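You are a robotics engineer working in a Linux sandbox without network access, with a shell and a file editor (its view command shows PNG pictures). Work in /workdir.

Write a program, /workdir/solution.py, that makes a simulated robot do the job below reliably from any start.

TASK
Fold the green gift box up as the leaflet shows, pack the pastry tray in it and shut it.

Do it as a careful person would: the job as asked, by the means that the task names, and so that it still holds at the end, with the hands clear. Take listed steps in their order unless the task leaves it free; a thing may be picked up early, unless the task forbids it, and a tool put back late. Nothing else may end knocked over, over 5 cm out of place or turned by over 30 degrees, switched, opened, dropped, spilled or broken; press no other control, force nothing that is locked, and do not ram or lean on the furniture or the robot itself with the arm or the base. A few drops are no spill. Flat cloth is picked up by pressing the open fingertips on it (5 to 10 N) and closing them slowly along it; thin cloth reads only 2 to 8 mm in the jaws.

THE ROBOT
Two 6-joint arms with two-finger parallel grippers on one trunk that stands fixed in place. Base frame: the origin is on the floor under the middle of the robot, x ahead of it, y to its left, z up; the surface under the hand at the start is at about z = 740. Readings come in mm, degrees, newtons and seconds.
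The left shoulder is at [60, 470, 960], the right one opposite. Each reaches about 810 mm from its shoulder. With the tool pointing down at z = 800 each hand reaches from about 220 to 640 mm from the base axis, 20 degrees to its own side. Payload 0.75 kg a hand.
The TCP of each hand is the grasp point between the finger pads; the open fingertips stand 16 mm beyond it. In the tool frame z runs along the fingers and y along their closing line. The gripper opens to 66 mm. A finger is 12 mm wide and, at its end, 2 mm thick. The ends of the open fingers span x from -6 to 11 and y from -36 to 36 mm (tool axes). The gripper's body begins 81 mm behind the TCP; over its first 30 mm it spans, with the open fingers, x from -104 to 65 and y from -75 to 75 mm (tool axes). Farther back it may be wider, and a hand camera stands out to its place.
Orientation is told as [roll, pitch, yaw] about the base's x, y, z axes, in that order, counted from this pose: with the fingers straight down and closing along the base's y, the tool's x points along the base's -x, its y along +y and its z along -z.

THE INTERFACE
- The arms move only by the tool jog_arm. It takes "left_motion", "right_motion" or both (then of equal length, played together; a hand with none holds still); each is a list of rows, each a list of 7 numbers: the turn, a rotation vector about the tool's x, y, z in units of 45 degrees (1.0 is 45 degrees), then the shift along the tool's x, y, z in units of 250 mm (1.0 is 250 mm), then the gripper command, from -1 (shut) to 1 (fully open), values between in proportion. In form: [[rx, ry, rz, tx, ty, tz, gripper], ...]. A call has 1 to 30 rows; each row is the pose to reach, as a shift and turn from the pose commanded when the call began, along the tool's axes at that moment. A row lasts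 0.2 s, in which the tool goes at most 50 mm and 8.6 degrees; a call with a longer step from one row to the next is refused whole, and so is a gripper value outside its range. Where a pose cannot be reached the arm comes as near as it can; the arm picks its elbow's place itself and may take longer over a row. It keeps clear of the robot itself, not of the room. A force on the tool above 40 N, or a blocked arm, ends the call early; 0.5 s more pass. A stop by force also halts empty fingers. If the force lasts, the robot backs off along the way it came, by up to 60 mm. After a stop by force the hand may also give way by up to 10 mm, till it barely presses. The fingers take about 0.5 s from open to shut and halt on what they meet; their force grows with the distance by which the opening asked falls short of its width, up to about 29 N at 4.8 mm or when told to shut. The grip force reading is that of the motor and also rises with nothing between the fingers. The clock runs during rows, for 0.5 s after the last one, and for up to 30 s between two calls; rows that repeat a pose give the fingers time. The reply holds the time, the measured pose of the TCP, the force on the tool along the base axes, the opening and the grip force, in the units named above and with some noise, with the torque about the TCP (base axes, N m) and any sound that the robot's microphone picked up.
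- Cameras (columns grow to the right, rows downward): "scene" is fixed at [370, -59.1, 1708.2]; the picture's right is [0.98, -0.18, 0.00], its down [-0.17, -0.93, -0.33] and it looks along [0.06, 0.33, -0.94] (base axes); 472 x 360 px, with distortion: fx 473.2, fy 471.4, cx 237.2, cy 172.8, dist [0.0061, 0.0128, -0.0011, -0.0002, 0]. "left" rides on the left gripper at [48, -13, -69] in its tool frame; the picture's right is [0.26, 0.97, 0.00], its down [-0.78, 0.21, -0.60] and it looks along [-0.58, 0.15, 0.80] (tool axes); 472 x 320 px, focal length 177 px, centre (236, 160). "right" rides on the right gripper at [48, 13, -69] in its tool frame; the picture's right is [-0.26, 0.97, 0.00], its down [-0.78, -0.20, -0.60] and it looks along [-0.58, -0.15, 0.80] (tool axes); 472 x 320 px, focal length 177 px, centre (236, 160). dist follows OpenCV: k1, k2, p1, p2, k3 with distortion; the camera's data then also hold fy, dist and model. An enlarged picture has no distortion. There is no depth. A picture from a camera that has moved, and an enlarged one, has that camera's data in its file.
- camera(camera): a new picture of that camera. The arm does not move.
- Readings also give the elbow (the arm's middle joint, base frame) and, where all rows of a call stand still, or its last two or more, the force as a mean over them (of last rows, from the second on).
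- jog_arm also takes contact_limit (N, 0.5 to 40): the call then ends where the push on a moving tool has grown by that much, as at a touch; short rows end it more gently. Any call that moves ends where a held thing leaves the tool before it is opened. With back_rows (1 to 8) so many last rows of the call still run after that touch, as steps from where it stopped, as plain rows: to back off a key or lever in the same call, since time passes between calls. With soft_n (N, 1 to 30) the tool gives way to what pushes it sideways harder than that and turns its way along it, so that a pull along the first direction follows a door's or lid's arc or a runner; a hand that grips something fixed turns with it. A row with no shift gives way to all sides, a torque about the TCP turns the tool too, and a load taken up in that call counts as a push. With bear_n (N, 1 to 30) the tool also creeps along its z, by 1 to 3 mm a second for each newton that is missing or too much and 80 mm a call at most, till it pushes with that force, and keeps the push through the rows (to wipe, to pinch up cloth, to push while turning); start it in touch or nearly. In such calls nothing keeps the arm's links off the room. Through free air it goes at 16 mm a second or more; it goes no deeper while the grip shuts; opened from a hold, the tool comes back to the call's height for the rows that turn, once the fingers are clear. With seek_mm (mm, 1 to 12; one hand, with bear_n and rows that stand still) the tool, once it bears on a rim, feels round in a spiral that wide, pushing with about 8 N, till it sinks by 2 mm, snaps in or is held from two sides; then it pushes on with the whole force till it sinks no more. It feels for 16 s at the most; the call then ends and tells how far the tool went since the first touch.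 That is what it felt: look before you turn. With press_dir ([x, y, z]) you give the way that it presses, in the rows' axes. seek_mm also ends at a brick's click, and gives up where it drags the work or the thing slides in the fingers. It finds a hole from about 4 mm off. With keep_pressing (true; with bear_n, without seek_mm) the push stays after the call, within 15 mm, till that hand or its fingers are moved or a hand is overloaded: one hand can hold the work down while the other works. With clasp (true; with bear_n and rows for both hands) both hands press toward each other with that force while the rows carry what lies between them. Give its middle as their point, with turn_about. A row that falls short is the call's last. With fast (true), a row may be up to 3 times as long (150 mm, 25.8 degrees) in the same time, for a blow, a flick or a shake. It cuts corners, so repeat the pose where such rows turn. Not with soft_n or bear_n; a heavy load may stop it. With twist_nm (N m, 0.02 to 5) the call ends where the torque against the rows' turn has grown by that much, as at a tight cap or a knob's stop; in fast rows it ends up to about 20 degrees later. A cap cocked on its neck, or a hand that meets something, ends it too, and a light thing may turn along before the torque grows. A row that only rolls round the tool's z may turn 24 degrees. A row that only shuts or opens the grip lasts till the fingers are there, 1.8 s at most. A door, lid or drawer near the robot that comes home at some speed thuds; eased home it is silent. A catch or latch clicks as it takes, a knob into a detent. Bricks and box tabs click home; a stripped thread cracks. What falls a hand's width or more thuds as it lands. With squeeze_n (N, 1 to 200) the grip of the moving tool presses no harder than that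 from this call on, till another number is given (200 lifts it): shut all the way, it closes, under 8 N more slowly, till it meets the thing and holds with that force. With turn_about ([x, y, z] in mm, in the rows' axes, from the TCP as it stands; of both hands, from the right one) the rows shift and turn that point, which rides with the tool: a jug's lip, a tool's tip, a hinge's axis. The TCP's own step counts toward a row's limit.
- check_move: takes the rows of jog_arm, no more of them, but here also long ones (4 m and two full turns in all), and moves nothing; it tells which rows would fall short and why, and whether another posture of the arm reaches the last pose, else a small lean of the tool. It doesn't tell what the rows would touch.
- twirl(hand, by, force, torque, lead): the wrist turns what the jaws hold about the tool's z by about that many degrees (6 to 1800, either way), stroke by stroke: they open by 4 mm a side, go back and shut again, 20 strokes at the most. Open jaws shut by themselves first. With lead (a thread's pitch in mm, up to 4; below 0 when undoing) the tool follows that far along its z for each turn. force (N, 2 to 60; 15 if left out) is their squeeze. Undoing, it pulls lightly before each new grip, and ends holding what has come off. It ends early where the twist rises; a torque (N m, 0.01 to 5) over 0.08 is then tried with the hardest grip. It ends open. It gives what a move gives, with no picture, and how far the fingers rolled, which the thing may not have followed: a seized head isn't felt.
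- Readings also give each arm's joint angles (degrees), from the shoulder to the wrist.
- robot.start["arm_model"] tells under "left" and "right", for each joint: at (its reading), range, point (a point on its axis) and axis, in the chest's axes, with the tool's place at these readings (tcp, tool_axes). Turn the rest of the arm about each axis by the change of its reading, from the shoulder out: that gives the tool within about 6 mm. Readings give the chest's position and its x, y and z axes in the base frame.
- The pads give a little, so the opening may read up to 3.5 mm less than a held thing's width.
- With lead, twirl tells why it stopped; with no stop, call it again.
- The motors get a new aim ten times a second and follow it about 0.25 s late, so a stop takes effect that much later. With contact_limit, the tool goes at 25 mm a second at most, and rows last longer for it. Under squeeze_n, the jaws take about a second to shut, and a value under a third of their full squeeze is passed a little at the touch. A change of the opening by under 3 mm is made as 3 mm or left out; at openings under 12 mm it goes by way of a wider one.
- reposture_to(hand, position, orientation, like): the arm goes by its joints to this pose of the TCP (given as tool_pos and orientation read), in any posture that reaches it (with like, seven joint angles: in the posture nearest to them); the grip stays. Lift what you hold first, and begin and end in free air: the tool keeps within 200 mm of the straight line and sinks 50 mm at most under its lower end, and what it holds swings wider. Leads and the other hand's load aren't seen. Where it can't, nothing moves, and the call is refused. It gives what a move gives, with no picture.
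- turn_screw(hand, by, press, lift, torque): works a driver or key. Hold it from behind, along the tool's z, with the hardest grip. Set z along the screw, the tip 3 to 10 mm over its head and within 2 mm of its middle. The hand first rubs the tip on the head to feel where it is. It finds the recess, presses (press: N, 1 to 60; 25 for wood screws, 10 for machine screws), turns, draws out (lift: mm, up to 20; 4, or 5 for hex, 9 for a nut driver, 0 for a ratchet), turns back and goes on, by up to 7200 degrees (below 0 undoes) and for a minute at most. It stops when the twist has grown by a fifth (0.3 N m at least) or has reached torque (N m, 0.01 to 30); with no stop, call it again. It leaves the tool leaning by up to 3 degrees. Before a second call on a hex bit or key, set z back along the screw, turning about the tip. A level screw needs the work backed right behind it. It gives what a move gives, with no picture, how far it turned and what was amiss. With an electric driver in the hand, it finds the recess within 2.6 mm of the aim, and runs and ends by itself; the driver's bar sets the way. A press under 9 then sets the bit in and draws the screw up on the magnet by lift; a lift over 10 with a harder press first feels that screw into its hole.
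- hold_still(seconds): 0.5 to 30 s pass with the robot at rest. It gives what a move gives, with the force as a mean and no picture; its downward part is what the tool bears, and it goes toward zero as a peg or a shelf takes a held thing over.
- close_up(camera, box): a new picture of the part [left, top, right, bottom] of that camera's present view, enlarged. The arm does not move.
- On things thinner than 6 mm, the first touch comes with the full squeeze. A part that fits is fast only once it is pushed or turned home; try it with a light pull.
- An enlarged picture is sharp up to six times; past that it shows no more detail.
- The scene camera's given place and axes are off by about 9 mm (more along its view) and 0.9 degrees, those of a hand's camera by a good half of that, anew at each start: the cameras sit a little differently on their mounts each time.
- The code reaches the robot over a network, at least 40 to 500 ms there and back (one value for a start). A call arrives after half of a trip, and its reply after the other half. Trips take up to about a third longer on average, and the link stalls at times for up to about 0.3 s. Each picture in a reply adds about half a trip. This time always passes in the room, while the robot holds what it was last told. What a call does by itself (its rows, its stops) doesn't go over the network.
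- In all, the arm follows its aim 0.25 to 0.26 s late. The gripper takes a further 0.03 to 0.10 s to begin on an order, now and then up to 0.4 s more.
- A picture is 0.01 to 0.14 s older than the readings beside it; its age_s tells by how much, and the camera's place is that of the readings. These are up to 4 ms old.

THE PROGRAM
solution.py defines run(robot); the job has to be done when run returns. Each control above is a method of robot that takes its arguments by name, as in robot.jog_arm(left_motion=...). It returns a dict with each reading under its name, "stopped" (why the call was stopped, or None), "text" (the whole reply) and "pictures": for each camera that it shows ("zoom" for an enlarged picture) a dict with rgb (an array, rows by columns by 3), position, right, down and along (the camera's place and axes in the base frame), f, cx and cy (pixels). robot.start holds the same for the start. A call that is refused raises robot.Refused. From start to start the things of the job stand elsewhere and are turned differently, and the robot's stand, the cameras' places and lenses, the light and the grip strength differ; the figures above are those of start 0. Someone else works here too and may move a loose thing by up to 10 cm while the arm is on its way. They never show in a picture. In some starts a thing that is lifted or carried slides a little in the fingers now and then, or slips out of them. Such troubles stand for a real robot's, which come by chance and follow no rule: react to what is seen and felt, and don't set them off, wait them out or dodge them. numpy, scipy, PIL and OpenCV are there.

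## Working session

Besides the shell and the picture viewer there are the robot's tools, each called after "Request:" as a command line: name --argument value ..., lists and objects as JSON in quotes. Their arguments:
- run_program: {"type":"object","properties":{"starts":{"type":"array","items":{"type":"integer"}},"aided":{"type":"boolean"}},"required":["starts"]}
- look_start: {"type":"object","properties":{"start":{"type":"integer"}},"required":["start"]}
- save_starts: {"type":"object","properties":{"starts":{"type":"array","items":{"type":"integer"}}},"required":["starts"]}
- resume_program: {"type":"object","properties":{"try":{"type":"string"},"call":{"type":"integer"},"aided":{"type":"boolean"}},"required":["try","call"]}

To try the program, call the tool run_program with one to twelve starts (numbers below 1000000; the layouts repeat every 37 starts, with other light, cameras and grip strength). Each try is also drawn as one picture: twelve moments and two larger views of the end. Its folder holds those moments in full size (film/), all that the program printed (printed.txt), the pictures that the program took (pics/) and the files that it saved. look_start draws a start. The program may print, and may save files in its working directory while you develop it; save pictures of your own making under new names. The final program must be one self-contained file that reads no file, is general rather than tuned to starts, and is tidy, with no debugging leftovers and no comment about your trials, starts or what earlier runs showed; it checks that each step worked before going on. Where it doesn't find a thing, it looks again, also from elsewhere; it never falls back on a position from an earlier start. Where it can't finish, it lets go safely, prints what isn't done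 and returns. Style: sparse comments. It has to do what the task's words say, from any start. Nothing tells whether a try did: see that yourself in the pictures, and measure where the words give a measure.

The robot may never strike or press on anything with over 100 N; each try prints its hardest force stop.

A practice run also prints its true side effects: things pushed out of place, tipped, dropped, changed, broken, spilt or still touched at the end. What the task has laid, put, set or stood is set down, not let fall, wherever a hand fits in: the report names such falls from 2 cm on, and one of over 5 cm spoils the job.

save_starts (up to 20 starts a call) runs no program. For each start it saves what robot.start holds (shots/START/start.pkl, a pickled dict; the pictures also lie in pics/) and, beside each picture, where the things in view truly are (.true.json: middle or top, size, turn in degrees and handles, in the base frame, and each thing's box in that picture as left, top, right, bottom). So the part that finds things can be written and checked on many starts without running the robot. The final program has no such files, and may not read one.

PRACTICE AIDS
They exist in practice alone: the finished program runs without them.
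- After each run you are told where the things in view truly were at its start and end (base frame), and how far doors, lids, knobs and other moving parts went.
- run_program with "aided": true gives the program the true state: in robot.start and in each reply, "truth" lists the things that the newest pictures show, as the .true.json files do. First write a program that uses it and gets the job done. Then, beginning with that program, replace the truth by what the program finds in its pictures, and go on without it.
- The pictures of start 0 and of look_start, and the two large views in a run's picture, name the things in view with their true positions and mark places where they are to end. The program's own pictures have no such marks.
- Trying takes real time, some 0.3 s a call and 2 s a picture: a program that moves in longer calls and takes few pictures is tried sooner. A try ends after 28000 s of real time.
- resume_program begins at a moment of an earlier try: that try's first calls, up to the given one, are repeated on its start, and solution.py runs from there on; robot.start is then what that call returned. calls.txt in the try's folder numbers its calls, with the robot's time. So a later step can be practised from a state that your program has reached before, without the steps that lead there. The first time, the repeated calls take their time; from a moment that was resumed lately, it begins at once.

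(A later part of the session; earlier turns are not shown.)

Request:
run_program --starts '[10000,10001,10002,10003,10004,10005,10006,10007,10008,10009,10010,10011]'

```text
start 10000: the program ran to its end; ended at 606 s after 370 calls; force stops 0; side effects: none; picture: runs/075_start10000/film.png
truly, at the start (base frame, mm): green gift box middle [319.0, 105.0, 741.0], turned -55.0 degrees; pastry tray middle [324.0, -139.0, 754.0], turned -107.0 degrees; green gift box inside top [322.0, 108.0, 743.0], turned -55.0 degrees; green gift box right front ear middle [318.0, -27.0, 741.0], turned to -0.0 degrees (shut 90.0, open 0.0); green gift box right wall top middle [404.0, -14.0, 741.0], turned to -0.0 degrees (shut 90.0, open 0.0); green gift box right inner wall middle [422.0, -39.0, 741.0], turned to -0.0 degrees (shut 90.0, open 0.0); green gift box right outer wall middle [387.0, 11.0, 741.0], turned to -0.0 degrees (shut 90.0, open 0.0); green gift box front wall middle [255.0, 60.0, 741.0], turned to 0.0 degrees (shut 90.0, open 0.0); green gift box right back ear middle [445.0, 63.0, 741.0], turned to 0.0 degrees (shut 90.0, open 0.0); green gift box left outer wall middle [252.0, 200.0, 741.0], turned to -0.0 degrees (shut 90.0, open 0.0); green gift box left back ear middle [320.0, 238.0, 741.0], turned to 0.0 degrees (shut 90.0, open 0.0); green gift box left wall top middle [234.0, 225.0, 741.0], turned to -0.0 degrees (shut 90.0, open 0.0); green gift box back wall middle [384.0, 151.0, 741.0], turned to -0.0 degrees (shut 90.0, open 0.0); green gift box left inner wall middle [217.0, 249.0, 741.0], turned to -0.0 degrees (shut 90.0, open 0.0); green gift box left front ear middle [194.0, 148.0, 741.0], turned to -0.0 degrees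 (shut 90.0, open 0.0); green gift box right lid wing middle [503.0, 118.0, 741.0], turned to 0.0 degrees (shut 90.0, open 0.0)
truly, at the end (base frame, mm): green gift box middle [398.0, 4.0, 741.0], turned 88.0 degrees; green gift box right wall top middle [400.0, 89.0, 796.0], turned to 94.2 degrees (shut 90.0, open 0.0); green gift box left wall top middle [395.0, -81.0, 796.0], turned to 93.7 degrees (shut 90.0, open 0.0); green gift box right outer wall middle [401.0, 93.0, 769.0], turned to 89.5 degrees (shut 90.0, open 0.0); green gift box right inner wall middle [400.0, 85.0, 769.0], turned to 85.0 degrees (shut 90.0, open 0.0); green gift box right lid wing middle [399.0, 81.0, 774.0], turned to 91.0 degrees (shut 90.0, open 0.0); green gift box left outer wall middle [395.0, -84.0, 769.0], turned to 89.5 degrees (shut 90.0, open 0.0); green gift box left inner wall middle [395.0, -77.0, 769.0], turned to 85.5 degrees (shut 90.0, open 0.0); green gift box left lid wing middle [394.0, -73.0, 774.0], turned to 89.7 degrees (shut 90.0, open 0.0)
truly, parts that move: green gift box right front ear turns from 90 (shut) to 0 (open) degrees: -0 at the start, -53.7 to 153.2 on the way, 89.4 at the end; green gift box right wall top turns from 90 (shut) to 0 (open) degrees: -0 at the start, -0.2 to 99.2 on the way, 94.2 at the end; green gift box right inner wall turns from 90 (shut) to 0 (open) degrees: -0 at the start, -0.2 to 109.4 on the way, 85 at the end; green gift box right outer wall turns from 90 (shut) to 0 (open) degrees: -0 at the start, -0.1 to 90.4 on the way, 89.5 at the end; green gift box front wall turns from 90 (shut) to 0 (open) degrees: 0 at the start, 0 to 153.4 on the way, 89.3 at the end; green gift box right back ear turns from 90 (shut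) to 0 (open) degrees: 0 at the start, -72.5 to 90 on the way, 89.4 at the end; green gift box left outer wall turns from 90 (shut) to 0 (open) degrees: -0 at the start, -0 to 90.4 on the way, 89.5 at the end; green gift box left back ear turns from 90 (shut) to 0 (open) degrees: 0 at the start, -72.5 to 90 on the way, 89.4 at the end
Could not fold the right ears yet: the right front ear panel stands at only -27 degrees
The box is folded, packed and shut.

start 10001: the program ran to its end; ended at 666 s after 362 calls; force stops 0; side effects: none; picture: runs/075_start10001/film.png
truly, at the start (base frame, mm): green gift box middle [305.0, 100.0, 741.0], turned -90.0 degrees; pastry tray middle [467.0, -104.0, 754.0], turned -23.0 degrees; green gift box inside top [309.0, 100.0, 743.0], turned -90.0 degrees; green gift box left back ear middle [382.0, 207.0, 741.0], turned to 0.0 degrees (shut 90.0, open 0.0); green gift box left outer wall middle [305.0, 216.0, 741.0], turned to -0.0 degrees (shut 90.0, open 0.0); green gift box left lid wing middle [462.0, 197.0, 741.0], turned to 0.0 degrees (shut 90.0, open 0.0); green gift box left wall top middle [305.0, 247.0, 741.0], turned to -0.0 degrees (shut 90.0, open 0.0); green gift box right inner wall middle [305.0, -77.0, 741.0], turned to -0.0 degrees (shut 90.0, open 0.0); green gift box left inner wall middle [305.0, 277.0, 741.0], turned to -0.0 degrees (shut 90.0, open 0.0); green gift box right wall top middle [305.0, -47.0, 741.0], turned to -0.0 degrees (shut 90.0, open 0.0); green gift box back wall middle [384.0, 100.0, 741.0], turned to -0.0 degrees (shut 90.0, open 0.0); green gift box right outer wall middle [305.0, -16.0, 741.0], turned to -0.0 degrees (shut 90.0, open 0.0); green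 gift box right back ear middle [382.0, -7.0, 741.0], turned to 0.0 degrees (shut 90.0, open 0.0); green gift box lid middle [461.0, 100.0, 741.0], turned to -0.0 degrees (shut 90.0, open 0.0); green gift box left front ear middle [227.0, 207.0, 741.0], turned to -0.0 degrees (shut 90.0, open 0.0); green gift box right front ear middle [227.0, -7.0, 741.0], turned to -0.0 degrees (shut 90.0, open 0.0)
truly, at the end (base frame, mm): green gift box middle [399.0, -1.0, 741.0], turned 92.0 degrees; green gift box left wall top middle [402.0, -86.0, 796.0], turned to 93.9 degrees (shut 90.0, open 0.0); green gift box right wall top middle [395.0, 84.0, 796.0], turned to 94.6 degrees (shut 90.0, open 0.0); green gift box left outer wall middle [402.0, -89.0, 769.0], turned to 89.5 degrees (shut 90.0, open 0.0); green gift box right outer wall middle [395.0, 88.0, 769.0], turned to 89.5 degrees (shut 90.0, open 0.0); green gift box right back ear middle [367.0, 83.0, 767.0], turned to 89.5 degrees (shut 90.0, open 0.0); green gift box left inner wall middle [402.0, -82.0, 769.0], turned to 85.4 degrees (shut 90.0, open 0.0); green gift box right inner wall middle [395.0, 81.0, 769.0], turned to 84.7 degrees (shut 90.0, open 0.0); green gift box left lid wing middle [401.0, -77.0, 774.0], turned to 93.0 degrees (shut 90.0, open 0.0); green gift box right lid wing middle [395.0, 75.0, 774.0], turned to 94.0 degrees (shut 90.0, open 0.0)
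truly, parts that move: green gift box left back ear turns from 90 (shut) to 0 (open) degrees: 0 at the start, -71.3 to 90 on the way, 89.4 at the end; green gift box left outer wall turns from 90 (shut) to 0 (open) degrees: -0 at the start, -0.1 to 90.4 on the way, 89.5 at the end; green gift box left lid wing turns from 90 (shut) to 0 (open) degrees: 0 at the start, 0 to 158.2 on the way, 93 at the end; green gift box left wall top turns from 90 (shut) to 0 (open) degrees: -0 at the start, -0 to 98.8 on the way, 93.9 at the end; green gift box right inner wall turns from 90 (shut) to 0 (open) degrees: -0 at the start, -0.2 to 105 on the way, 84.7 at the end; green gift box left inner wall turns from 90 (shut) to 0 (open) degrees: -0 at the start, -0 to 106.5 on the way, 85.4 at the end; green gift box right wall top turns from 90 (shut) to 0 (open) degrees: -0 at the start, -0.2 to 99.1 on the way, 94.6 at the end; green gift box back wall turns from 90 (shut) to 0 (open) degrees: -0 at the start, -0 to 160.4 on the way, 91.2 at the end
The box is folded, packed and shut.

start 10002: the program ran to its end; ended at 621 s after 336 calls; force stops 0; side effects: none; picture: runs/075_start10002/film.png
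truly, at the start (base frame, mm): green gift box middle [379.0, 117.0, 741.0], turned -70.0 degrees; pastry tray middle [512.0, -239.0, 754.0], turned 4.0 degrees; green gift box inside top [383.0, 119.0, 743.0], turned -70.0 degrees; green gift box right front ear middle [342.0, -10.0, 741.0], turned to -0.0 degrees (shut 90.0, open 0.0); green gift box right inner wall middle [439.0, -49.0, 741.0], turned to -0.0 degrees (shut 90.0, open 0.0); green gift box right wall top middle [429.0, -21.0, 741.0], turned to -0.0 degrees (shut 90.0, open 0.0); green gift box left front ear middle [270.0, 192.0, 741.0], turned to -0.0 degrees (shut 90.0, open 0.0); green gift box right outer wall middle [418.0, 8.0, 741.0], turned to -0.0 degrees (shut 90.0, open 0.0); green gift box front wall middle [305.0, 91.0, 741.0], turned to 0.0 degrees (shut 90.0, open 0.0); green gift box left outer wall middle [340.0, 226.0, 741.0], turned to -0.0 degrees (shut 90.0, open 0.0); green gift box left wall top middle [330.0, 255.0, 741.0], turned to -0.0 degrees (shut 90.0, open 0.0); green gift box left inner wall middle [319.0, 284.0, 741.0], turned to -0.0 degrees (shut 90.0, open 0.0); green gift box left back ear middle [416.0, 244.0, 741.0], turned to 0.0 degrees (shut 90.0, open 0.0); green gift box back wall middle [454.0, 144.0, 741.0], turned to -0.0 degrees (shut 90.0, open 0.0); green gift box right back ear middle [488.0, 42.0, 741.0], turned to 0.0 degrees (shut 90.0, open 0.0); green gift box left lid wing middle [494.0, 261.0, 741.0], turned to 0.0 degrees (shut 90.0, open 0.0)
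truly, at the end (base frame, mm): green gift box right wall top middle [396.0, 89.0, 796.0], turned to 93.8 degrees (shut 90.0, open 0.0); green gift box right outer wall middle [396.0, 92.0, 769.0], turned to 89.5 degrees (shut 90.0, open 0.0); green gift box right inner wall middle [396.0, 85.0, 769.0], turned to 85.4 degrees (shut 90.0, open 0.0); green gift box right lid wing middle [395.0, 80.0, 774.0], turned to 92.1 degrees (shut 90.0, open 0.0)
truly, parts that move: green gift box right front ear turns from 90 (shut) to 0 (open) degrees: -0 at the start, -61.6 to 154.5 on the way, 89.4 at the end; green gift box right inner wall turns from 90 (shut) to 0 (open) degrees: -0 at the start, -0.1 to 109.9 on the way, 85.4 at the end; green gift box right wall top turns from 90 (shut) to 0 (open) degrees: -0 at the start, -0.1 to 98.2 on the way, 93.8 at the end; green gift box left front ear turns from 90 (shut) to 0 (open) degrees: -0 at the start, -61.6 to 155 on the way, 89.4 at the end; green gift box right outer wall turns from 90 (shut) to 0 (open) degrees: -0 at the start, -0.1 to 90.4 on the way, 89.5 at the end; green gift box front wall turns from 90 (shut) to 0 (open) degrees: 0 at the start, 0 to 155.8 on the way, 89.2 at the end; green gift box left outer wall turns from 90 (shut) to 0 (open) degrees: -0 at the start, -0.1 to 90.4 on the way, 89.5 at the end; green gift box left wall top turns from 90 (shut) to 0 (open) degrees: -0 at the start, -0.1 to 97.6 on the way, 93.9 at the end
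The box is folded, packed and shut.

start 10003: the program ran to its end; ended at 569 s after 356 calls; force stops 0; side effects: none; picture: runs/075_start10003/film.png
truly, at the start (base frame, mm): green gift box middle [342.0, 78.0, 741.0], turned -35.0 degrees; pastry tray middle [420.0, -227.0, 754.0], turned -52.0 degrees; green gift box inside top [344.0, 81.0, 743.0], turned -35.0 degrees; green gift box right front ear middle [384.0, -47.0, 741.0], turned to -0.0 degrees (shut 90.0, open 0.0); green gift box right inner wall middle [486.0, -24.0, 741.0], turned to -0.0 degrees (shut 90.0, open 0.0); green gift box right wall top middle [461.0, -7.0, 741.0], turned to -0.0 degrees (shut 90.0, open 0.0); green gift box right outer wall middle [436.0, 11.0, 741.0], turned to -0.0 degrees (shut 90.0, open 0.0); green gift box front wall middle [296.0, 14.0, 741.0], turned to 0.0 degrees (shut 90.0, open 0.0); green gift box back wall middle [388.0, 143.0, 741.0], turned to -0.0 degrees (shut 90.0, open 0.0); green gift box left outer wall middle [247.0, 145.0, 741.0], turned to -0.0 degrees (shut 90.0, open 0.0); green gift box left back ear middle [299.0, 204.0, 741.0], turned to 0.0 degrees (shut 90.0, open 0.0); green gift box left wall top middle [222.0, 163.0, 741.0], turned to -0.0 degrees (shut 90.0, open 0.0); green gift box left front ear middle [209.0, 77.0, 741.0], turned to -0.0 degrees (shut 90.0, open 0.0); green gift box lid middle [433.0, 206.0, 741.0], turned to -0.0 degrees (shut 90.0, open 0.0); green gift box left inner wall middle [198.0, 181.0, 741.0], turned to -0.0 degrees (shut 90.0, open 0.0); green gift box left lid wing middle [354.0, 262.0, 741.0], turned to 0.0 degrees (shut 90.0, open 0.0)
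truly, at the end (base frame, mm): green gift box middle [387.0, 0.0, 741.0], turned 93.0 degrees; green gift box left wall top middle [392.0, -85.0, 796.0], turned to 93.8 degrees (shut 90.0, open 0.0); green gift box right wall top middle [382.0, 85.0, 796.0], turned to 94.5 degrees (shut 90.0, open 0.0); green gift box left outer wall middle [392.0, -89.0, 769.0], turned to 89.5 degrees (shut 90.0, open 0.0); green gift box right outer wall middle [382.0, 88.0, 769.0], turned to 89.5 degrees (shut 90.0, open 0.0); green gift box right back ear middle [354.0, 83.0, 767.0], turned to 89.5 degrees (shut 90.0, open 0.0); green gift box left inner wall middle [391.0, -82.0, 769.0], turned to 85.5 degrees (shut 90.0, open 0.0); green gift box right inner wall middle [382.0, 81.0, 769.0], turned to 84.7 degrees (shut 90.0, open 0.0); green gift box left lid wing middle [390.0, -75.0, 774.0], turned to 95.1 degrees (shut 90.0, open 0.0); green gift box right lid wing middle [382.0, 76.0, 774.0], turned to 90.6 degrees (shut 90.0, open 0.0)
truly, parts that move: green gift box right front ear turns from 90 (shut) to 0 (open) degrees: -0 at the start, -56.6 to 152.7 on the way, 89.4 at the end; green gift box right inner wall turns from 90 (shut) to 0 (open) degrees: -0 at the start, -0.1 to 109.9 on the way, 84.7 at the end; green gift box right wall top turns from 90 (shut) to 0 (open) degrees: -0 at the start, -0.2 to 99.1 on the way, 94.5 at the end; green gift box right outer wall turns from 90 (shut) to 0 (open) degrees: -0 at the start, -0 to 90.4 on the way, 89.5 at the end; green gift box front wall turns from 90 (shut) to 0 (open) degrees: 0 at the start, 0 to 154.3 on the way, 89.2 at the end; green gift box back wall turns from 90 (shut) to 0 (open) degrees: -0 at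 the start, -0 to 161.8 on the way, 91.2 at the end; green gift box left outer wall turns from 90 (shut) to 0 (open) degrees: -0 at the start, -0.1 to 90.4 on the way, 89.5 at the end; green gift box left back ear turns from 90 (shut) to 0 (open) degrees: 0 at the start, -75.7 to 90 on the way, 89.4 at the end
Could not clear the tray away yet: stopped in row 16 (right hand): the held thing left the tool; the commanded pose is now the measured one
Could not clear the tray away yet: the tray is no longer under the hand
The box is folded, packed and shut.

start 10004: the program ran to its end; ended at 679 s after 360 calls; force stops 0; side effects: none; picture: runs/075_start10004/film.png
truly, at the start (base frame, mm): green gift box middle [362.0, -15.0, 741.0], turned -121.0 degrees; pastry tray middle [243.0, -284.0, 754.0], turned -112.0 degrees; green gift box inside top [365.0, -17.0, 743.0], turned -121.0 degrees; green gift box front wall middle [294.0, 26.0, 741.0], turned to 0.0 degrees (shut 90.0, open 0.0); green gift box left front ear middle [350.0, 117.0, 741.0], turned to -0.0 degrees (shut 90.0, open 0.0); green gift box left outer wall middle [421.0, 85.0, 741.0], turned to -0.0 degrees (shut 90.0, open 0.0); green gift box back wall middle [429.0, -56.0, 741.0], turned to -0.0 degrees (shut 90.0, open 0.0); green gift box left wall top middle [437.0, 111.0, 741.0], turned to -0.0 degrees (shut 90.0, open 0.0); green gift box left back ear middle [483.0, 37.0, 741.0], turned to 0.0 degrees (shut 90.0, open 0.0); green gift box right front ear middle [240.0, -67.0, 741.0], turned to -0.0 degrees (shut 90.0, open 0.0); green gift box right outer wall middle [302.0, -114.0, 741.0], turned to -0.0 degrees (shut 90.0, open 0.0); green gift box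 right back ear middle [373.0, -147.0, 741.0], turned to 0.0 degrees (shut 90.0, open 0.0); green gift box left inner wall middle [452.0, 137.0, 741.0], turned to -0.0 degrees (shut 90.0, open 0.0); green gift box right inner wall middle [271.0, -167.0, 741.0], turned to -0.0 degrees (shut 90.0, open 0.0); green gift box right wall top middle [286.0, -141.0, 741.0], turned to -0.0 degrees (shut 90.0, open 0.0); green gift box right lid wing middle [446.0, -179.0, 741.0], turned to 0.0 degrees (shut 90.0, open 0.0)
truly, at the end (base frame, mm): green gift box middle [391.0, -4.0, 741.0], turned 90.0 degrees; green gift box right wall top middle [391.0, 81.0, 796.0], turned to 94.3 degrees (shut 90.0, open 0.0); green gift box right outer wall middle [391.0, 85.0, 769.0], turned to 89.5 degrees (shut 90.0, open 0.0); green gift box right inner wall middle [391.0, 78.0, 769.0], turned to 84.9 degrees (shut 90.0, open 0.0)
truly, parts that move: green gift box front wall turns from 90 (shut) to 0 (open) degrees: 0 at the start, 0 to 153.9 on the way, 89.3 at the end; green gift box left front ear turns from 90 (shut) to 0 (open) degrees: -0 at the start, -55.2 to 158.5 on the way, 89.4 at the end; green gift box left outer wall turns from 90 (shut) to 0 (open) degrees: -0 at the start, -0 to 90.4 on the way, 89.5 at the end; green gift box back wall turns from 90 (shut) to 0 (open) degrees: -0 at the start, -0 to 158 on the way, 91.1 at the end; green gift box left wall top turns from 90 (shut) to 0 (open) degrees: -0 at the start, -0.3 to 96.5 on the way, 89.9 at the end; green gift box left back ear turns from 90 (shut) to 0 (open) degrees: 0 at the start, -63.2 to 150.4 on the way, 89.4 at the end; green gift box right front ear turns from 90 (shut) to 0 (open) degrees: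 -0 at the start, -55.2 to 152.9 on the way, 89.4 at the end; green gift box right outer wall turns from 90 (shut) to 0 (open) degrees: -0 at the start, -0 to 90.4 on the way, 89.5 at the end
The box is folded, packed and shut.

start 10005: the program ran to its end; ended at 727 s after 421 calls; force stops 0; side effects: none; picture: runs/075_start10005/film.png
truly, at the start (base frame, mm): green gift box middle [329.0, 72.0, 741.0], turned -111.0 degrees; pastry tray middle [352.0, -213.0, 754.0], turned -22.0 degrees; green gift box inside top [333.0, 71.0, 743.0], turned -111.0 degrees; green gift box right inner wall middle [267.0, -94.0, 741.0], turned to -0.0 degrees (shut 90.0, open 0.0); green gift box right wall top middle [277.0, -65.0, 741.0], turned to -0.0 degrees (shut 90.0, open 0.0); green gift box right back ear middle [364.0, -56.0, 741.0], turned to 0.0 degrees (shut 90.0, open 0.0); green gift box right outer wall middle [288.0, -37.0, 741.0], turned to -0.0 degrees (shut 90.0, open 0.0); green gift box left outer wall middle [370.0, 181.0, 741.0], turned to -0.0 degrees (shut 90.0, open 0.0); green gift box left front ear middle [294.0, 200.0, 741.0], turned to -0.0 degrees (shut 90.0, open 0.0); green gift box right lid wing middle [442.0, -74.0, 741.0], turned to 0.0 degrees (shut 90.0, open 0.0); green gift box front wall middle [255.0, 100.0, 741.0], turned to 0.0 degrees (shut 90.0, open 0.0); green gift box left wall top middle [381.0, 209.0, 741.0], turned to -0.0 degrees (shut 90.0, open 0.0); green gift box left back ear middle [439.0, 145.0, 741.0], turned to 0.0 degrees (shut 90.0, open 0.0); green gift box left inner wall middle [391.0, 237.0, 741.0], turned to -0.0 degrees (shut 90.0, open 0.0); green gift box back wall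 middle [403.0, 44.0, 741.0], turned to -0.0 degrees (shut 90.0, open 0.0); green gift box right front ear middle [219.0, -1.0, 741.0], turned to -0.0 degrees (shut 90.0, open 0.0)
truly, at the end (base frame, mm): green gift box middle [388.0, 3.0, 741.0], turned 89.0 degrees; green gift box right wall top middle [390.0, 88.0, 796.0], turned to 94.3 degrees (shut 90.0, open 0.0); green gift box left wall top middle [387.0, -82.0, 796.0], turned to 92.1 degrees (shut 90.0, open 0.0); green gift box right outer wall middle [390.0, 91.0, 769.0], turned to 89.5 degrees (shut 90.0, open 0.0); green gift box right inner wall middle [390.0, 84.0, 769.0], turned to 85.0 degrees (shut 90.0, open 0.0); green gift box left outer wall middle [387.0, -86.0, 769.0], turned to 89.5 degrees (shut 90.0, open 0.0); green gift box right lid wing middle [389.0, 78.0, 774.0], turned to 94.6 degrees (shut 90.0, open 0.0); green gift box left inner wall middle [387.0, -79.0, 770.0], turned to 87.2 degrees (shut 90.0, open 0.0); green gift box left lid wing middle [386.0, -73.0, 774.0], turned to 93.1 degrees (shut 90.0, open 0.0)
truly, parts that move: green gift box right inner wall turns from 90 (shut) to 0 (open) degrees: -0 at the start, -0.1 to 100.6 on the way, 85 at the end; green gift box right wall top turns from 90 (shut) to 0 (open) degrees: -0 at the start, -0.2 to 98.9 on the way, 94.3 at the end; green gift box right back ear turns from 90 (shut) to 0 (open) degrees: 0 at the start, -76.3 to 98 on the way, 89.4 at the end; green gift box right outer wall turns from 90 (shut) to 0 (open) degrees: -0 at the start, -0.1 to 90.3 on the way, 89.5 at the end; green gift box left outer wall turns from 90 (shut) to 0 (open) degrees: -0 at the start, -0 to 90.4 on the way, 89.5 at the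 end; green gift box left front ear turns from 90 (shut) to 0 (open) degrees: -0 at the start, -54.1 to 155.1 on the way, 89.4 at the end; green gift box right lid wing turns from 90 (shut) to 0 (open) degrees: 0 at the start, 0 to 161.6 on the way, 94.6 at the end; green gift box front wall turns from 90 (shut) to 0 (open) degrees: 0 at the start, 0 to 153.6 on the way, 89.3 at the end
Could not lock the left wall yet: the left wall did not click home
The box is folded, packed and shut.

start 10006: the program ran to its end; ended at 675 s after 360 calls; force stops 0; side effects: none; picture: runs/075_start10006/film.png
truly, at the start (base frame, mm): green gift box middle [334.0, 278.0, 741.0], turned -123.0 degrees; pastry tray middle [353.0, -138.0, 754.0], turned 175.0 degrees; green gift box inside top [337.0, 276.0, 743.0], turned -123.0 degrees; green gift box right inner wall middle [237.0, 130.0, 741.0], turned to -0.0 degrees (shut 90.0, open 0.0); green gift box left front ear middle [328.0, 411.0, 741.0], turned to -0.0 degrees (shut 90.0, open 0.0); green gift box right back ear middle [340.0, 146.0, 741.0], turned to 0.0 degrees (shut 90.0, open 0.0); green gift box right wall top middle [253.0, 156.0, 741.0], turned to -0.0 degrees (shut 90.0, open 0.0); green gift box left inner wall middle [431.0, 426.0, 741.0], turned to -0.0 degrees (shut 90.0, open 0.0); green gift box left wall top middle [414.0, 401.0, 741.0], turned to -0.0 degrees (shut 90.0, open 0.0); green gift box right lid wing middle [412.0, 111.0, 741.0], turned to 0.0 degrees (shut 90.0, open 0.0); green gift box left outer wall middle [397.0, 375.0, 741.0], turned to -0.0 degrees (shut 90.0, open 0.0); green gift box right outer wall middle [270.0, 181.0, 741.0], turned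 to -0.0 degrees (shut 90.0, open 0.0); green gift box front wall middle [268.0, 321.0, 741.0], turned to 0.0 degrees (shut 90.0, open 0.0); green gift box left back ear middle [457.0, 326.0, 741.0], turned to 0.0 degrees (shut 90.0, open 0.0); green gift box right front ear middle [210.0, 231.0, 741.0], turned to -0.0 degrees (shut 90.0, open 0.0); green gift box back wall middle [400.0, 235.0, 741.0], turned to -0.0 degrees (shut 90.0, open 0.0)
truly, at the end (base frame, mm): green gift box middle [397.0, -2.0, 741.0], turned 89.0 degrees; green gift box right wall top middle [398.0, 83.0, 796.0], turned to 94.0 degrees (shut 90.0, open 0.0); green gift box left wall top middle [396.0, -87.0, 796.0], turned to 93.5 degrees (shut 90.0, open 0.0); green gift box right outer wall middle [398.0, 87.0, 769.0], turned to 89.5 degrees (shut 90.0, open 0.0); green gift box right back ear middle [369.0, 84.0, 767.0], turned to 89.4 degrees (shut 90.0, open 0.0); green gift box left outer wall middle [396.0, -90.0, 769.0], turned to 89.5 degrees (shut 90.0, open 0.0); green gift box right inner wall middle [398.0, 80.0, 769.0], turned to 85.3 degrees (shut 90.0, open 0.0); green gift box left inner wall middle [396.0, -83.0, 769.0], turned to 85.7 degrees (shut 90.0, open 0.0); green gift box right lid wing middle [397.0, 74.0, 774.0], turned to 94.0 degrees (shut 90.0, open 0.0); green gift box left lid wing middle [395.0, -78.0, 774.0], turned to 91.4 degrees (shut 90.0, open 0.0); green gift box right front ear middle [427.0, 83.0, 768.0], turned to 89.4 degrees (shut 90.0, open 0.0); green gift box left front ear middle [425.0, -87.0, 768.0], turned to 89.4 degrees (shut 90.0, open 0.0)
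truly, parts that move: green gift box right inner wall turns from 90 (shut) to 0 (open) degrees: -0 at the start, -0.2 to 107.6 on the way, 85.3 at the end; green gift box left front ear turns from 90 (shut) to 0 (open) degrees: -0 at the start, -54 to 157.8 on the way, 89.4 at the end; green gift box right back ear turns from 90 (shut) to 0 (open) degrees: 0 at the start, -72.5 to 149.2 on the way, 89.4 at the end; green gift box right wall top turns from 90 (shut) to 0 (open) degrees: -0 at the start, -0.2 to 99 on the way, 94 at the end; green gift box left inner wall turns from 90 (shut) to 0 (open) degrees: -0 at the start, -0 to 110.3 on the way, 85.7 at the end; green gift box left wall top turns from 90 (shut) to 0 (open) degrees: -0 at the start, -0 to 95.2 on the way, 93.5 at the end; green gift box right lid wing turns from 90 (shut) to 0 (open) degrees: 0 at the start, 0 to 160.1 on the way, 94 at the end; green gift box left outer wall turns from 90 (shut) to 0 (open) degrees: -0 at the start, -0 to 90.4 on the way, 89.5 at the end
The box is folded, packed and shut.

start 10007: the program ran to its end; ended at 632 s after 367 calls; force stops 0; side effects: none; picture: runs/075_start10007/film.png
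truly, at the start (base frame, mm): green gift box middle [363.0, 20.0, 741.0], turned -70.0 degrees; pastry tray middle [307.0, -222.0, 754.0], turned 55.0 degrees; green gift box inside top [366.0, 21.0, 743.0], turned -70.0 degrees; green gift box left outer wall middle [324.0, 129.0, 741.0], turned to -0.0 degrees (shut 90.0, open 0.0); green gift box left wall top middle [313.0, 158.0, 741.0], turned to -0.0 degrees (shut 90.0, open 0.0); green gift box left back ear middle [400.0, 147.0, 741.0], turned to 0.0 degrees (shut 90.0, open 0.0); green gift box left front ear middle [253.0, 95.0, 741.0], turned to -0.0 degrees (shut 90.0, open 0.0); green gift box left inner wall middle [303.0, 186.0, 741.0], turned to -0.0 degrees (shut 90.0, open 0.0); green gift box back wall middle [437.0, 46.0, 741.0], turned to -0.0 degrees (shut 90.0, open 0.0); green gift box front wall middle [288.0, -7.0, 741.0], turned to 0.0 degrees (shut 90.0, open 0.0); green gift box left lid wing middle [478.0, 164.0, 741.0], turned to 0.0 degrees (shut 90.0, open 0.0); green gift box right inner wall middle [422.0, -147.0, 741.0], turned to -0.0 degrees (shut 90.0, open 0.0); green gift box lid middle [510.0, 72.0, 741.0], turned to -0.0 degrees (shut 90.0, open 0.0); green gift box right front ear middle [326.0, -107.0, 741.0], turned to -0.0 degrees (shut 90.0, open 0.0); green gift box right wall top middle [412.0, -119.0, 741.0], turned to -0.0 degrees (shut 90.0, open 0.0); green gift box right outer wall middle [402.0, -90.0, 741.0], turned to -0.0 degrees (shut 90.0, open 0.0)
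truly, at the end (base frame, mm): green gift box middle [393.0, 8.0, 741.0], turned 90.0 degrees; green gift box right wall top middle [393.0, 93.0, 796.0], turned to 94.3 degrees (shut 90.0, open 0.0); green gift box right outer wall middle [393.0, 96.0, 769.0], turned to 89.5 degrees (shut 90.0, open 0.0); green gift box right inner wall middle [393.0, 89.0, 769.0], turned to 85.0 degrees (shut 90.0, open 0.0); green gift box left wall top middle [393.0, -77.0, 796.0], turned to 94.2 degrees (shut 90.0, open 0.0); green gift box right lid wing middle [393.0, 84.0, 774.0], turned to 92.9 degrees (shut 90.0, open 0.0); green gift box left outer wall middle [393.0, -81.0, 769.0], turned to 89.5 degrees (shut 90.0, open 0.0); green gift box left back ear middle [364.0, -77.0, 767.0], turned to 89.4 degrees (shut 90.0, open 0.0); green gift box left inner wall middle [393.0, -73.0, 769.0], turned to 85.0 degrees (shut 90.0, open 0.0); green gift box left lid wing middle [392.0, -68.0, 774.0], turned to 92.8 degrees (shut 90.0, open 0.0)
truly, parts that move: green gift box left outer wall turns from 90 (shut) to 0 (open) degrees: -0 at the start, -0.1 to 90.4 on the way, 89.5 at the end; green gift box left wall top turns from 90 (shut) to 0 (open) degrees: -0 at the start, -0.1 to 97.9 on the way, 94.2 at the end; green gift box left back ear turns from 90 (shut) to 0 (open) degrees: 0 at the start, -65.4 to 90 on the way, 89.4 at the end; green gift box left front ear turns from 90 (shut) to 0 (open) degrees: -0 at the start, -65 to 159.3 on the way, 89.4 at the end; green gift box left inner wall turns from 90 (shut) to 0 (open) degrees: -0 at the start, -0.1 to 107.3 on the way, 85 at the end; green gift box back wall turns from 90 (shut) to 0 (open) degrees: -0 at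 the start, -0.1 to 158.6 on the way, 91.2 at the end; green gift box front wall turns from 90 (shut) to 0 (open) degrees: 0 at the start, 0 to 156.9 on the way, 89.3 at the end; green gift box left lid wing turns from 90 (shut) to 0 (open) degrees: 0 at the start, 0 to 158.4 on the way, 92.8 at the end
Could not pack the tray yet: stopped in row 1 (right hand): the held thing left the tool; the commanded pose is now the measured one
The box is folded, packed and shut.

start 10008: the program ran to its end; ended at 765 s after 469 calls; force stops 0; side effects: none; picture: runs/075_start10008/film.png
truly, at the start (base frame, mm): green gift box middle [312.0, 271.0, 741.0], turned -93.0 degrees; pastry tray middle [484.0, -54.0, 754.0], turned 67.0 degrees; green gift box inside top [316.0, 270.0, 743.0], turned -93.0 degrees; green gift box left inner wall middle [321.0, 447.0, 741.0], turned to -0.0 degrees (shut 90.0, open 0.0); green gift box left wall top middle [320.0, 417.0, 741.0], turned to -0.0 degrees (shut 90.0, open 0.0); green gift box left outer wall middle [318.0, 386.0, 741.0], turned to -0.0 degrees (shut 90.0, open 0.0); green gift box left back ear middle [395.0, 374.0, 741.0], turned to 0.0 degrees (shut 90.0, open 0.0); green gift box left front ear middle [240.0, 382.0, 741.0], turned to -0.0 degrees (shut 90.0, open 0.0); green gift box left lid wing middle [474.0, 359.0, 741.0], turned to 0.0 degrees (shut 90.0, open 0.0); green gift box back wall middle [391.0, 266.0, 741.0], turned to -0.0 degrees (shut 90.0, open 0.0); green gift box front wall middle [233.0, 275.0, 741.0], turned to 0.0 degrees (shut 90.0, open 0.0); green gift box lid middle [468.0, 262.0, 741.0], turned to -0.0 degrees (shut 90.0, open 0.0); green gift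 box tuck flap middle [542.0, 258.0, 741.0], turned to -0.0 degrees (shut 90.0, open 0.0); green gift box right back ear middle [384.0, 159.0, 741.0], turned to 0.0 degrees (shut 90.0, open 0.0); green gift box right outer wall middle [306.0, 155.0, 741.0], turned to -0.0 degrees (shut 90.0, open 0.0); green gift box right front ear middle [229.0, 167.0, 741.0], turned to -0.0 degrees (shut 90.0, open 0.0)
truly, at the end (base frame, mm): green gift box middle [383.0, -2.0, 741.0], turned 91.0 degrees; pastry tray middle [486.0, -333.0, 754.0], turned 90.0 degrees; green gift box inside top [379.0, -2.0, 743.0], turned 91.0 degrees; green gift box right wall top middle [381.0, 121.0, 788.0], turned to 34.7 degrees (shut 90.0, open 0.0); green gift box left lid wing middle [294.0, -100.0, 829.0], turned to 0.1 degrees (shut 90.0, open 0.0); green gift box right lid wing middle [290.0, 94.0, 829.0], turned to 0.2 degrees (shut 90.0, open 0.0); green gift box right inner wall middle [381.0, 96.0, 800.0], turned to 74.9 degrees (shut 90.0, open 0.0); green gift box left wall top middle [384.0, -87.0, 796.0], turned to 94.4 degrees (shut 90.0, open 0.0); green gift box right outer wall middle [381.0, 104.0, 763.0], turned to 52.0 degrees (shut 90.0, open 0.0); green gift box left outer wall middle [384.0, -90.0, 769.0], turned to 89.5 degrees (shut 90.0, open 0.0); green gift box right back ear middle [352.0, 84.0, 768.0], turned to 85.8 degrees (shut 90.0, open 0.0); green gift box left inner wall middle [384.0, -83.0, 769.0], turned to 84.9 degrees (shut 90.0, open 0.0); green gift box right front ear middle [410.0, 85.0, 768.0], turned to 86.5 degrees (shut 90.0, open 0.0); green gift box left front ear middle [414.0, -86.0, 768.0], turned to 89.4 degrees (shut 90.0, open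 0.0); leaflet middle [717.0, 259.0, 873.0], turned -89.0 degrees
truly, parts that move: green gift box left inner wall turns from 90 (shut) to 0 (open) degrees: -0 at the start, -0.3 to 111 on the way, 84.9 at the end; green gift box left wall top turns from 90 (shut) to 0 (open) degrees: -0 at the start, -0.3 to 95.1 on the way, 94.4 at the end; green gift box left outer wall turns from 90 (shut) to 0 (open) degrees: -0 at the start, -0 to 90.4 on the way, 89.5 at the end; green gift box left back ear turns from 90 (shut) to 0 (open) degrees: 0 at the start, -68.5 to 154.6 on the way, 89.4 at the end; green gift box left front ear turns from 90 (shut) to 0 (open) degrees: -0 at the start, -60.1 to 159 on the way, 89.4 at the end; green gift box left lid wing turns from 90 (shut) to 0 (open) degrees: 0 at the start, 0 to 0.2 on the way, 0.1 at the end; green gift box back wall turns from 90 (shut) to 0 (open) degrees: -0 at the start, -0 to 159.6 on the way, 89.2 at the end; green gift box front wall turns from 90 (shut) to 0 (open) degrees: 0 at the start, 0 to 155.4 on the way, 89.8 at the end
Could not lock the right wall yet: the right outer panel stands at only 50 degrees
Could not lock the right wall yet: the right outer panel stands at only 50 degrees
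Could not lock the right wall yet: the right outer panel stands at only 50 degrees
Could not lock the right wall yet: the right outer panel stands at only 50 degrees
Could not lock the right wall yet: the right outer panel stands at only 50 degrees
Could not lock the right wall yet: the right outer panel stands at only 50 degrees
Could not lock the right wall yet: the right outer panel stands at only 50 degrees
Not done: lock the right wall, check the side walls, pack the tray, fold the left wing, fold the right wing, fold the tuck, shut the lid

start 10009: the program ran to its end; ended at 660 s after 370 calls; force stops 0; side effects: none; picture: runs/075_start10009/film.png
truly, at the start (base frame, mm): green gift box middle [307.0, 149.0, 741.0], turned -87.0 degrees; pastry tray middle [421.0, -134.0, 754.0], turned 47.0 degrees; green gift box inside top [311.0, 149.0, 743.0], turned -87.0 degrees; green gift box right inner wall middle [316.0, -28.0, 741.0], turned to -0.0 degrees (shut 90.0, open 0.0); green gift box right wall top middle [314.0, 2.0, 741.0], turned to -0.0 degrees (shut 90.0, open 0.0); green gift box right outer wall middle [313.0, 33.0, 741.0], turned to -0.0 degrees (shut 90.0, open 0.0); green gift box right back ear middle [390.0, 45.0, 741.0], turned to 0.0 degrees (shut 90.0, open 0.0); green gift box right front ear middle [235.0, 38.0, 741.0], turned to -0.0 degrees (shut 90.0, open 0.0); green gift box right lid wing middle [468.0, 60.0, 741.0], turned to 0.0 degrees (shut 90.0, open 0.0); green gift box left back ear middle [379.0, 260.0, 741.0], turned to 0.0 degrees (shut 90.0, open 0.0); green gift box left wall top middle [300.0, 295.0, 741.0], turned to -0.0 degrees (shut 90.0, open 0.0); green gift box left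 inner wall middle [298.0, 325.0, 741.0], turned to -0.0 degrees (shut 90.0, open 0.0); green gift box left outer wall middle [301.0, 265.0, 741.0], turned to -0.0 degrees (shut 90.0, open 0.0); green gift box left lid wing middle [459.0, 253.0, 741.0], turned to 0.0 degrees (shut 90.0, open 0.0); green gift box back wall middle [386.0, 153.0, 741.0], turned to -0.0 degrees (shut 90.0, open 0.0); green gift box left front ear middle [224.0, 252.0, 741.0], turned to -0.0 degrees (shut 90.0, open 0.0)
truly, at the end (base frame, mm): green gift box middle [382.0, 2.0, 741.0], turned 90.0 degrees; green gift box left wall top middle [382.0, -83.0, 796.0], turned to 93.0 degrees (shut 90.0, open 0.0); green gift box right wall top middle [382.0, 87.0, 796.0], turned to 94.3 degrees (shut 90.0, open 0.0); green gift box left outer wall middle [382.0, -87.0, 769.0], turned to 89.5 degrees (shut 90.0, open 0.0); green gift box right outer wall middle [382.0, 90.0, 769.0], turned to 89.5 degrees (shut 90.0, open 0.0); green gift box right back ear middle [353.0, 87.0, 767.0], turned to 89.4 degrees (shut 90.0, open 0.0); green gift box left inner wall middle [382.0, -80.0, 769.0], turned to 86.2 degrees (shut 90.0, open 0.0); green gift box left lid wing middle [381.0, -75.0, 774.0], turned to 90.2 degrees (shut 90.0, open 0.0); green gift box right inner wall middle [382.0, 83.0, 769.0], turned to 84.9 degrees (shut 90.0, open 0.0); green gift box right lid wing middle [381.0, 79.0, 774.0], turned to 91.0 degrees (shut 90.0, open 0.0)
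truly, parts that move: green gift box right inner wall turns from 90 (shut) to 0 (open) degrees: -0 at the start, -0.1 to 110.3 on the way, 84.9 at the end; green gift box right wall top turns from 90 (shut) to 0 (open) degrees: -0 at the start, -0.2 to 99 on the way, 94.3 at the end; green gift box right outer wall turns from 90 (shut) to 0 (open) degrees: -0 at the start, -0.1 to 90.4 on the way, 89.5 at the end; green gift box right back ear turns from 90 (shut) to 0 (open) degrees: 0 at the start, -64.7 to 148.3 on the way, 89.4 at the end; green gift box right front ear turns from 90 (shut) to 0 (open) degrees: -0 at the start, -68.8 to 155.6 on the way, 89.4 at the end; green gift box right lid wing turns from 90 (shut) to 0 (open) degrees: 0 at the start, 0 to 154.8 on the way, 91 at the end; green gift box left back ear turns from 90 (shut) to 0 (open) degrees: 0 at the start, -64.7 to 90 on the way, 89.4 at the end; green gift box left wall top turns from 90 (shut) to 0 (open) degrees: -0 at the start, -0 to 96 on the way, 93 at the end
Could not clear the tray away yet: the tray is no longer under the hand
The box is folded, packed and shut.

start 10010: the program ran to its end; ended at 682 s after 359 calls; force stops 0; side effects: none; picture: runs/075_start10010/film.png
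truly, at the start (base frame, mm): green gift box middle [321.0, 134.0, 741.0], turned -70.0 degrees; pastry tray middle [259.0, -122.0, 754.0], turned 137.0 degrees; green gift box inside top [324.0, 135.0, 743.0], turned -70.0 degrees; green gift box left lid wing middle [434.0, 280.0, 741.0], turned to 0.0 degrees (shut 90.0, open 0.0); green gift box right inner wall middle [382.0, -32.0, 741.0], turned to -0.0 degrees (shut 90.0, open 0.0); green gift box right wall top middle [372.0, -4.0, 741.0], turned to -0.0 degrees (shut 90.0, open 0.0); green gift box left back ear middle [356.0, 262.0, 741.0], turned to 0.0 degrees (shut 90.0, open 0.0); green gift box right front ear middle [285.0, 7.0, 741.0], turned to -0.0 degrees (shut 90.0, open 0.0); green gift box right outer wall middle [361.0, 25.0, 741.0], turned to -0.0 degrees (shut 90.0, open 0.0); green gift box lid middle [467.0, 188.0, 741.0], turned to -0.0 degrees (shut 90.0, open 0.0); green gift box tuck flap middle [536.0, 214.0, 741.0], turned to -0.0 degrees (shut 90.0, open 0.0); green gift box back wall middle [395.0, 162.0, 741.0], turned to -0.0 degrees (shut 90.0, open 0.0); green gift box left outer wall middle [280.0, 243.0, 741.0], turned to -0.0 degrees (shut 90.0, open 0.0); green gift box right back ear middle [431.0, 60.0, 741.0], turned to 0.0 degrees (shut 90.0, open 0.0); green gift box left wall top middle [270.0, 272.0, 741.0], turned to -0.0 degrees (shut 90.0, open 0.0); green gift box left inner wall middle [259.0, 300.0, 741.0], turned to -0.0 degrees (shut 90.0, open 0.0)
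truly, at the end (base frame, mm): green gift box middle [398.0, -3.0, 741.0], turned 88.0 degrees; green gift box left wall top middle [395.0, -88.0, 796.0], turned to 93.5 degrees (shut 90.0, open 0.0); green gift box right wall top middle [400.0, 82.0, 796.0], turned to 94.2 degrees (shut 90.0, open 0.0); green gift box left outer wall middle [395.0, -92.0, 769.0], turned to 89.5 degrees (shut 90.0, open 0.0); green gift box right outer wall middle [401.0, 85.0, 769.0], turned to 89.5 degrees (shut 90.0, open 0.0); green gift box left inner wall middle [395.0, -84.0, 769.0], turned to 85.7 degrees (shut 90.0, open 0.0); green gift box right inner wall middle [400.0, 78.0, 769.0], turned to 85.1 degrees (shut 90.0, open 0.0); green gift box left lid wing middle [395.0, -80.0, 774.0], turned to 90.5 degrees (shut 90.0, open 0.0); green gift box left front ear middle [425.0, -89.0, 768.0], turned to 89.4 degrees (shut 90.0, open 0.0); green gift box right lid wing middle [399.0, 73.0, 774.0], turned to 92.0 degrees (shut 90.0, open 0.0); green gift box right front ear middle [430.0, 81.0, 768.0], turned to 89.4 degrees (shut 90.0, open 0.0)
truly, parts that move: green gift box left lid wing turns from 90 (shut) to 0 (open) degrees: 0 at the start, 0 to 154.2 on the way, 90.5 at the end; green gift box right inner wall turns from 90 (shut) to 0 (open) degrees: -0 at the start, -0.2 to 105.1 on the way, 85.1 at the end; green gift box right wall top turns from 90 (shut) to 0 (open) degrees: -0 at the start, -0.2 to 98.9 on the way, 94.2 at the end; green gift box left back ear turns from 90 (shut) to 0 (open) degrees: 0 at the start, -72.7 to 90 on the way, 89.4 at the end; green gift box right front ear turns from 90 (shut) to 0 (open) degrees: -0 at the start, -57.8 to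 153.2 on the way, 89.4 at the end; green gift box right outer wall turns from 90 (shut) to 0 (open) degrees: -0 at the start, -0.1 to 90.4 on the way, 89.5 at the end; green gift box lid turns from 90 (shut) to 0 (open) degrees: -0 at the start, -92.7 to 91.2 on the way, 91.2 at the end; green gift box tuck flap turns from 90 (shut) to 0 (open) degrees: -0 at the start, -5.8 to 118.7 on the way, 88.4 at the end
The box is folded, packed and shut.

start 10011: the program ran to its end; ended at 560 s after 334 calls; force stops 1, the hardest at 40 N; side effects: none; picture: runs/075_start10011/film.png
truly, at the start (base frame, mm): green gift box middle [355.0, 25.0, 741.0], turned -46.0 degrees; pastry tray middle [369.0, -268.0, 754.0], turned -14.0 degrees; green gift box inside top [358.0, 28.0, 743.0], turned -46.0 degrees; green gift box right front ear middle [374.0, -106.0, 741.0], turned to -0.0 degrees (shut 90.0, open 0.0); green gift box back wall middle [411.0, 80.0, 741.0], turned to -0.0 degrees (shut 90.0, open 0.0); green gift box left outer wall middle [274.0, 108.0, 741.0], turned to -0.0 degrees (shut 90.0, open 0.0); green gift box left back ear middle [335.0, 156.0, 741.0], turned to 0.0 degrees (shut 90.0, open 0.0); green gift box left wall top middle [252.0, 130.0, 741.0], turned to -0.0 degrees (shut 90.0, open 0.0); green gift box front wall middle [298.0, -30.0, 741.0], turned to 0.0 degrees (shut 90.0, open 0.0); green gift box right inner wall middle [478.0, -102.0, 741.0], turned to -0.0 degrees (shut 90.0, open 0.0); green gift box left front ear middle [224.0, 48.0, 741.0], turned to -0.0 degrees (shut 90.0, open 0.0); green gift box right wall top middle [457.0, -80.0, 741.0], turned to -0.0 degrees (shut 90.0, open 0.0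); green gift box left inner wall middle [231.0, 152.0, 741.0], turned to -0.0 degrees (shut 90.0, open 0.0); green gift box right outer wall middle [436.0, -58.0, 741.0], turned to -0.0 degrees (shut 90.0, open 0.0); green gift box lid middle [467.0, 134.0, 741.0], turned to -0.0 degrees (shut 90.0, open 0.0); green gift box left lid wing middle [400.0, 204.0, 741.0], turned to 0.0 degrees (shut 90.0, open 0.0)
truly, at the end (base frame, mm): green gift box middle [314.0, -314.0, 784.0], turned -178.0 degrees; pastry tray middle [480.0, -332.0, 754.0], turned 90.0 degrees; green gift box inside top [315.0, -318.0, 782.0], turned -178.0 degrees; green gift box front wall middle [314.0, -310.0, 843.0], turned to 88.7 degrees (shut 90.0, open 0.0); green gift box left inner wall middle [411.0, -360.0, 815.0], turned to 55.2 degrees (shut 90.0, open 0.0); green gift box left front ear middle [400.0, -318.0, 824.0], turned to 89.3 degrees (shut 90.0, open 0.0); green gift box right wall top middle [231.0, -364.0, 813.0], turned to 94.8 degrees (shut 90.0, open 0.0); green gift box right front ear middle [230.0, -325.0, 824.0], turned to 89.4 degrees (shut 90.0, open 0.0); green gift box left wall top middle [437.0, -349.0, 809.0], turned to 54.6 degrees (shut 90.0, open 0.0); green gift box lid middle [320.0, -436.0, 759.0], turned to -45.7 degrees (shut 90.0, open 0.0); green gift box left outer wall middle [421.0, -328.0, 796.0], turned to 52.0 degrees (shut 90.0, open 0.0); green gift box right outer wall middle [227.0, -341.0, 799.0], turned to 89.5 degrees (shut 90.0, open 0.0); green gift box left back ear middle [402.0, -348.0, 774.0], turned to 86.8 degrees (shut 90.0, open 0.0); green gift box back wall middle [317.0, -365.0, 756.0], turned to 90.5 degrees (shut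 90.0, open 0.0); green gift box left lid wing middle [416.0, -433.0, 759.0], turned to 0.1 degrees (shut 90.0, open 0.0); green gift box right lid wing middle [223.0, -441.0, 759.0], turned to 1.2 degrees (shut 90.0, open 0.0)
truly, parts that move: green gift box right front ear turns from 90 (shut) to 0 (open) degrees: -0 at the start, -49.3 to 153.7 on the way, 89.4 at the end; green gift box back wall turns from 90 (shut) to 0 (open) degrees: -0 at the start, -0 to 160.8 on the way, 90.5 at the end; green gift box left outer wall turns from 90 (shut) to 0 (open) degrees: -0 at the start, -0.1 to 90.7 on the way, 52 at the end; green gift box left back ear turns from 90 (shut) to 0 (open) degrees: 0 at the start, -72.5 to 152.8 on the way, 86.8 at the end; green gift box left wall top turns from 90 (shut) to 0 (open) degrees: -0 at the start, -0 to 98.6 on the way, 54.6 at the end; green gift box front wall turns from 90 (shut) to 0 (open) degrees: 0 at the start, 0 to 152.2 on the way, 88.7 at the end; green gift box right inner wall turns from 90 (shut) to 0 (open) degrees: -0 at the start, -0.1 to 110 on the way, 84.5 at the end; green gift box left front ear turns from 90 (shut) to 0 (open) degrees: -0 at the start, -49.3 to 159.1 on the way, 89.3 at the end
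Could not lock the right wall yet: the right outer panel stands at only 50 degrees
Could not lock the right wall yet: the box is not as it was expected
Could not lock the right wall yet: stopped in row 17 (right hand): the force on the tool passed its limit at 40 N (the readings are from after the stop); the commanded pose is now the measured one
Could not lock the right wall yet: the box is not as it was expected
Could not lock the right wall yet: the box is not as it was expected
Could not lock the right wall yet: the box is not as it was expected
Could not lock the right wall yet: the box is not as it was expected
Not done: lock the right wall, check the side walls, pack the tray, fold the left wing, fold the right wing, fold the tuck, shut the lid
```

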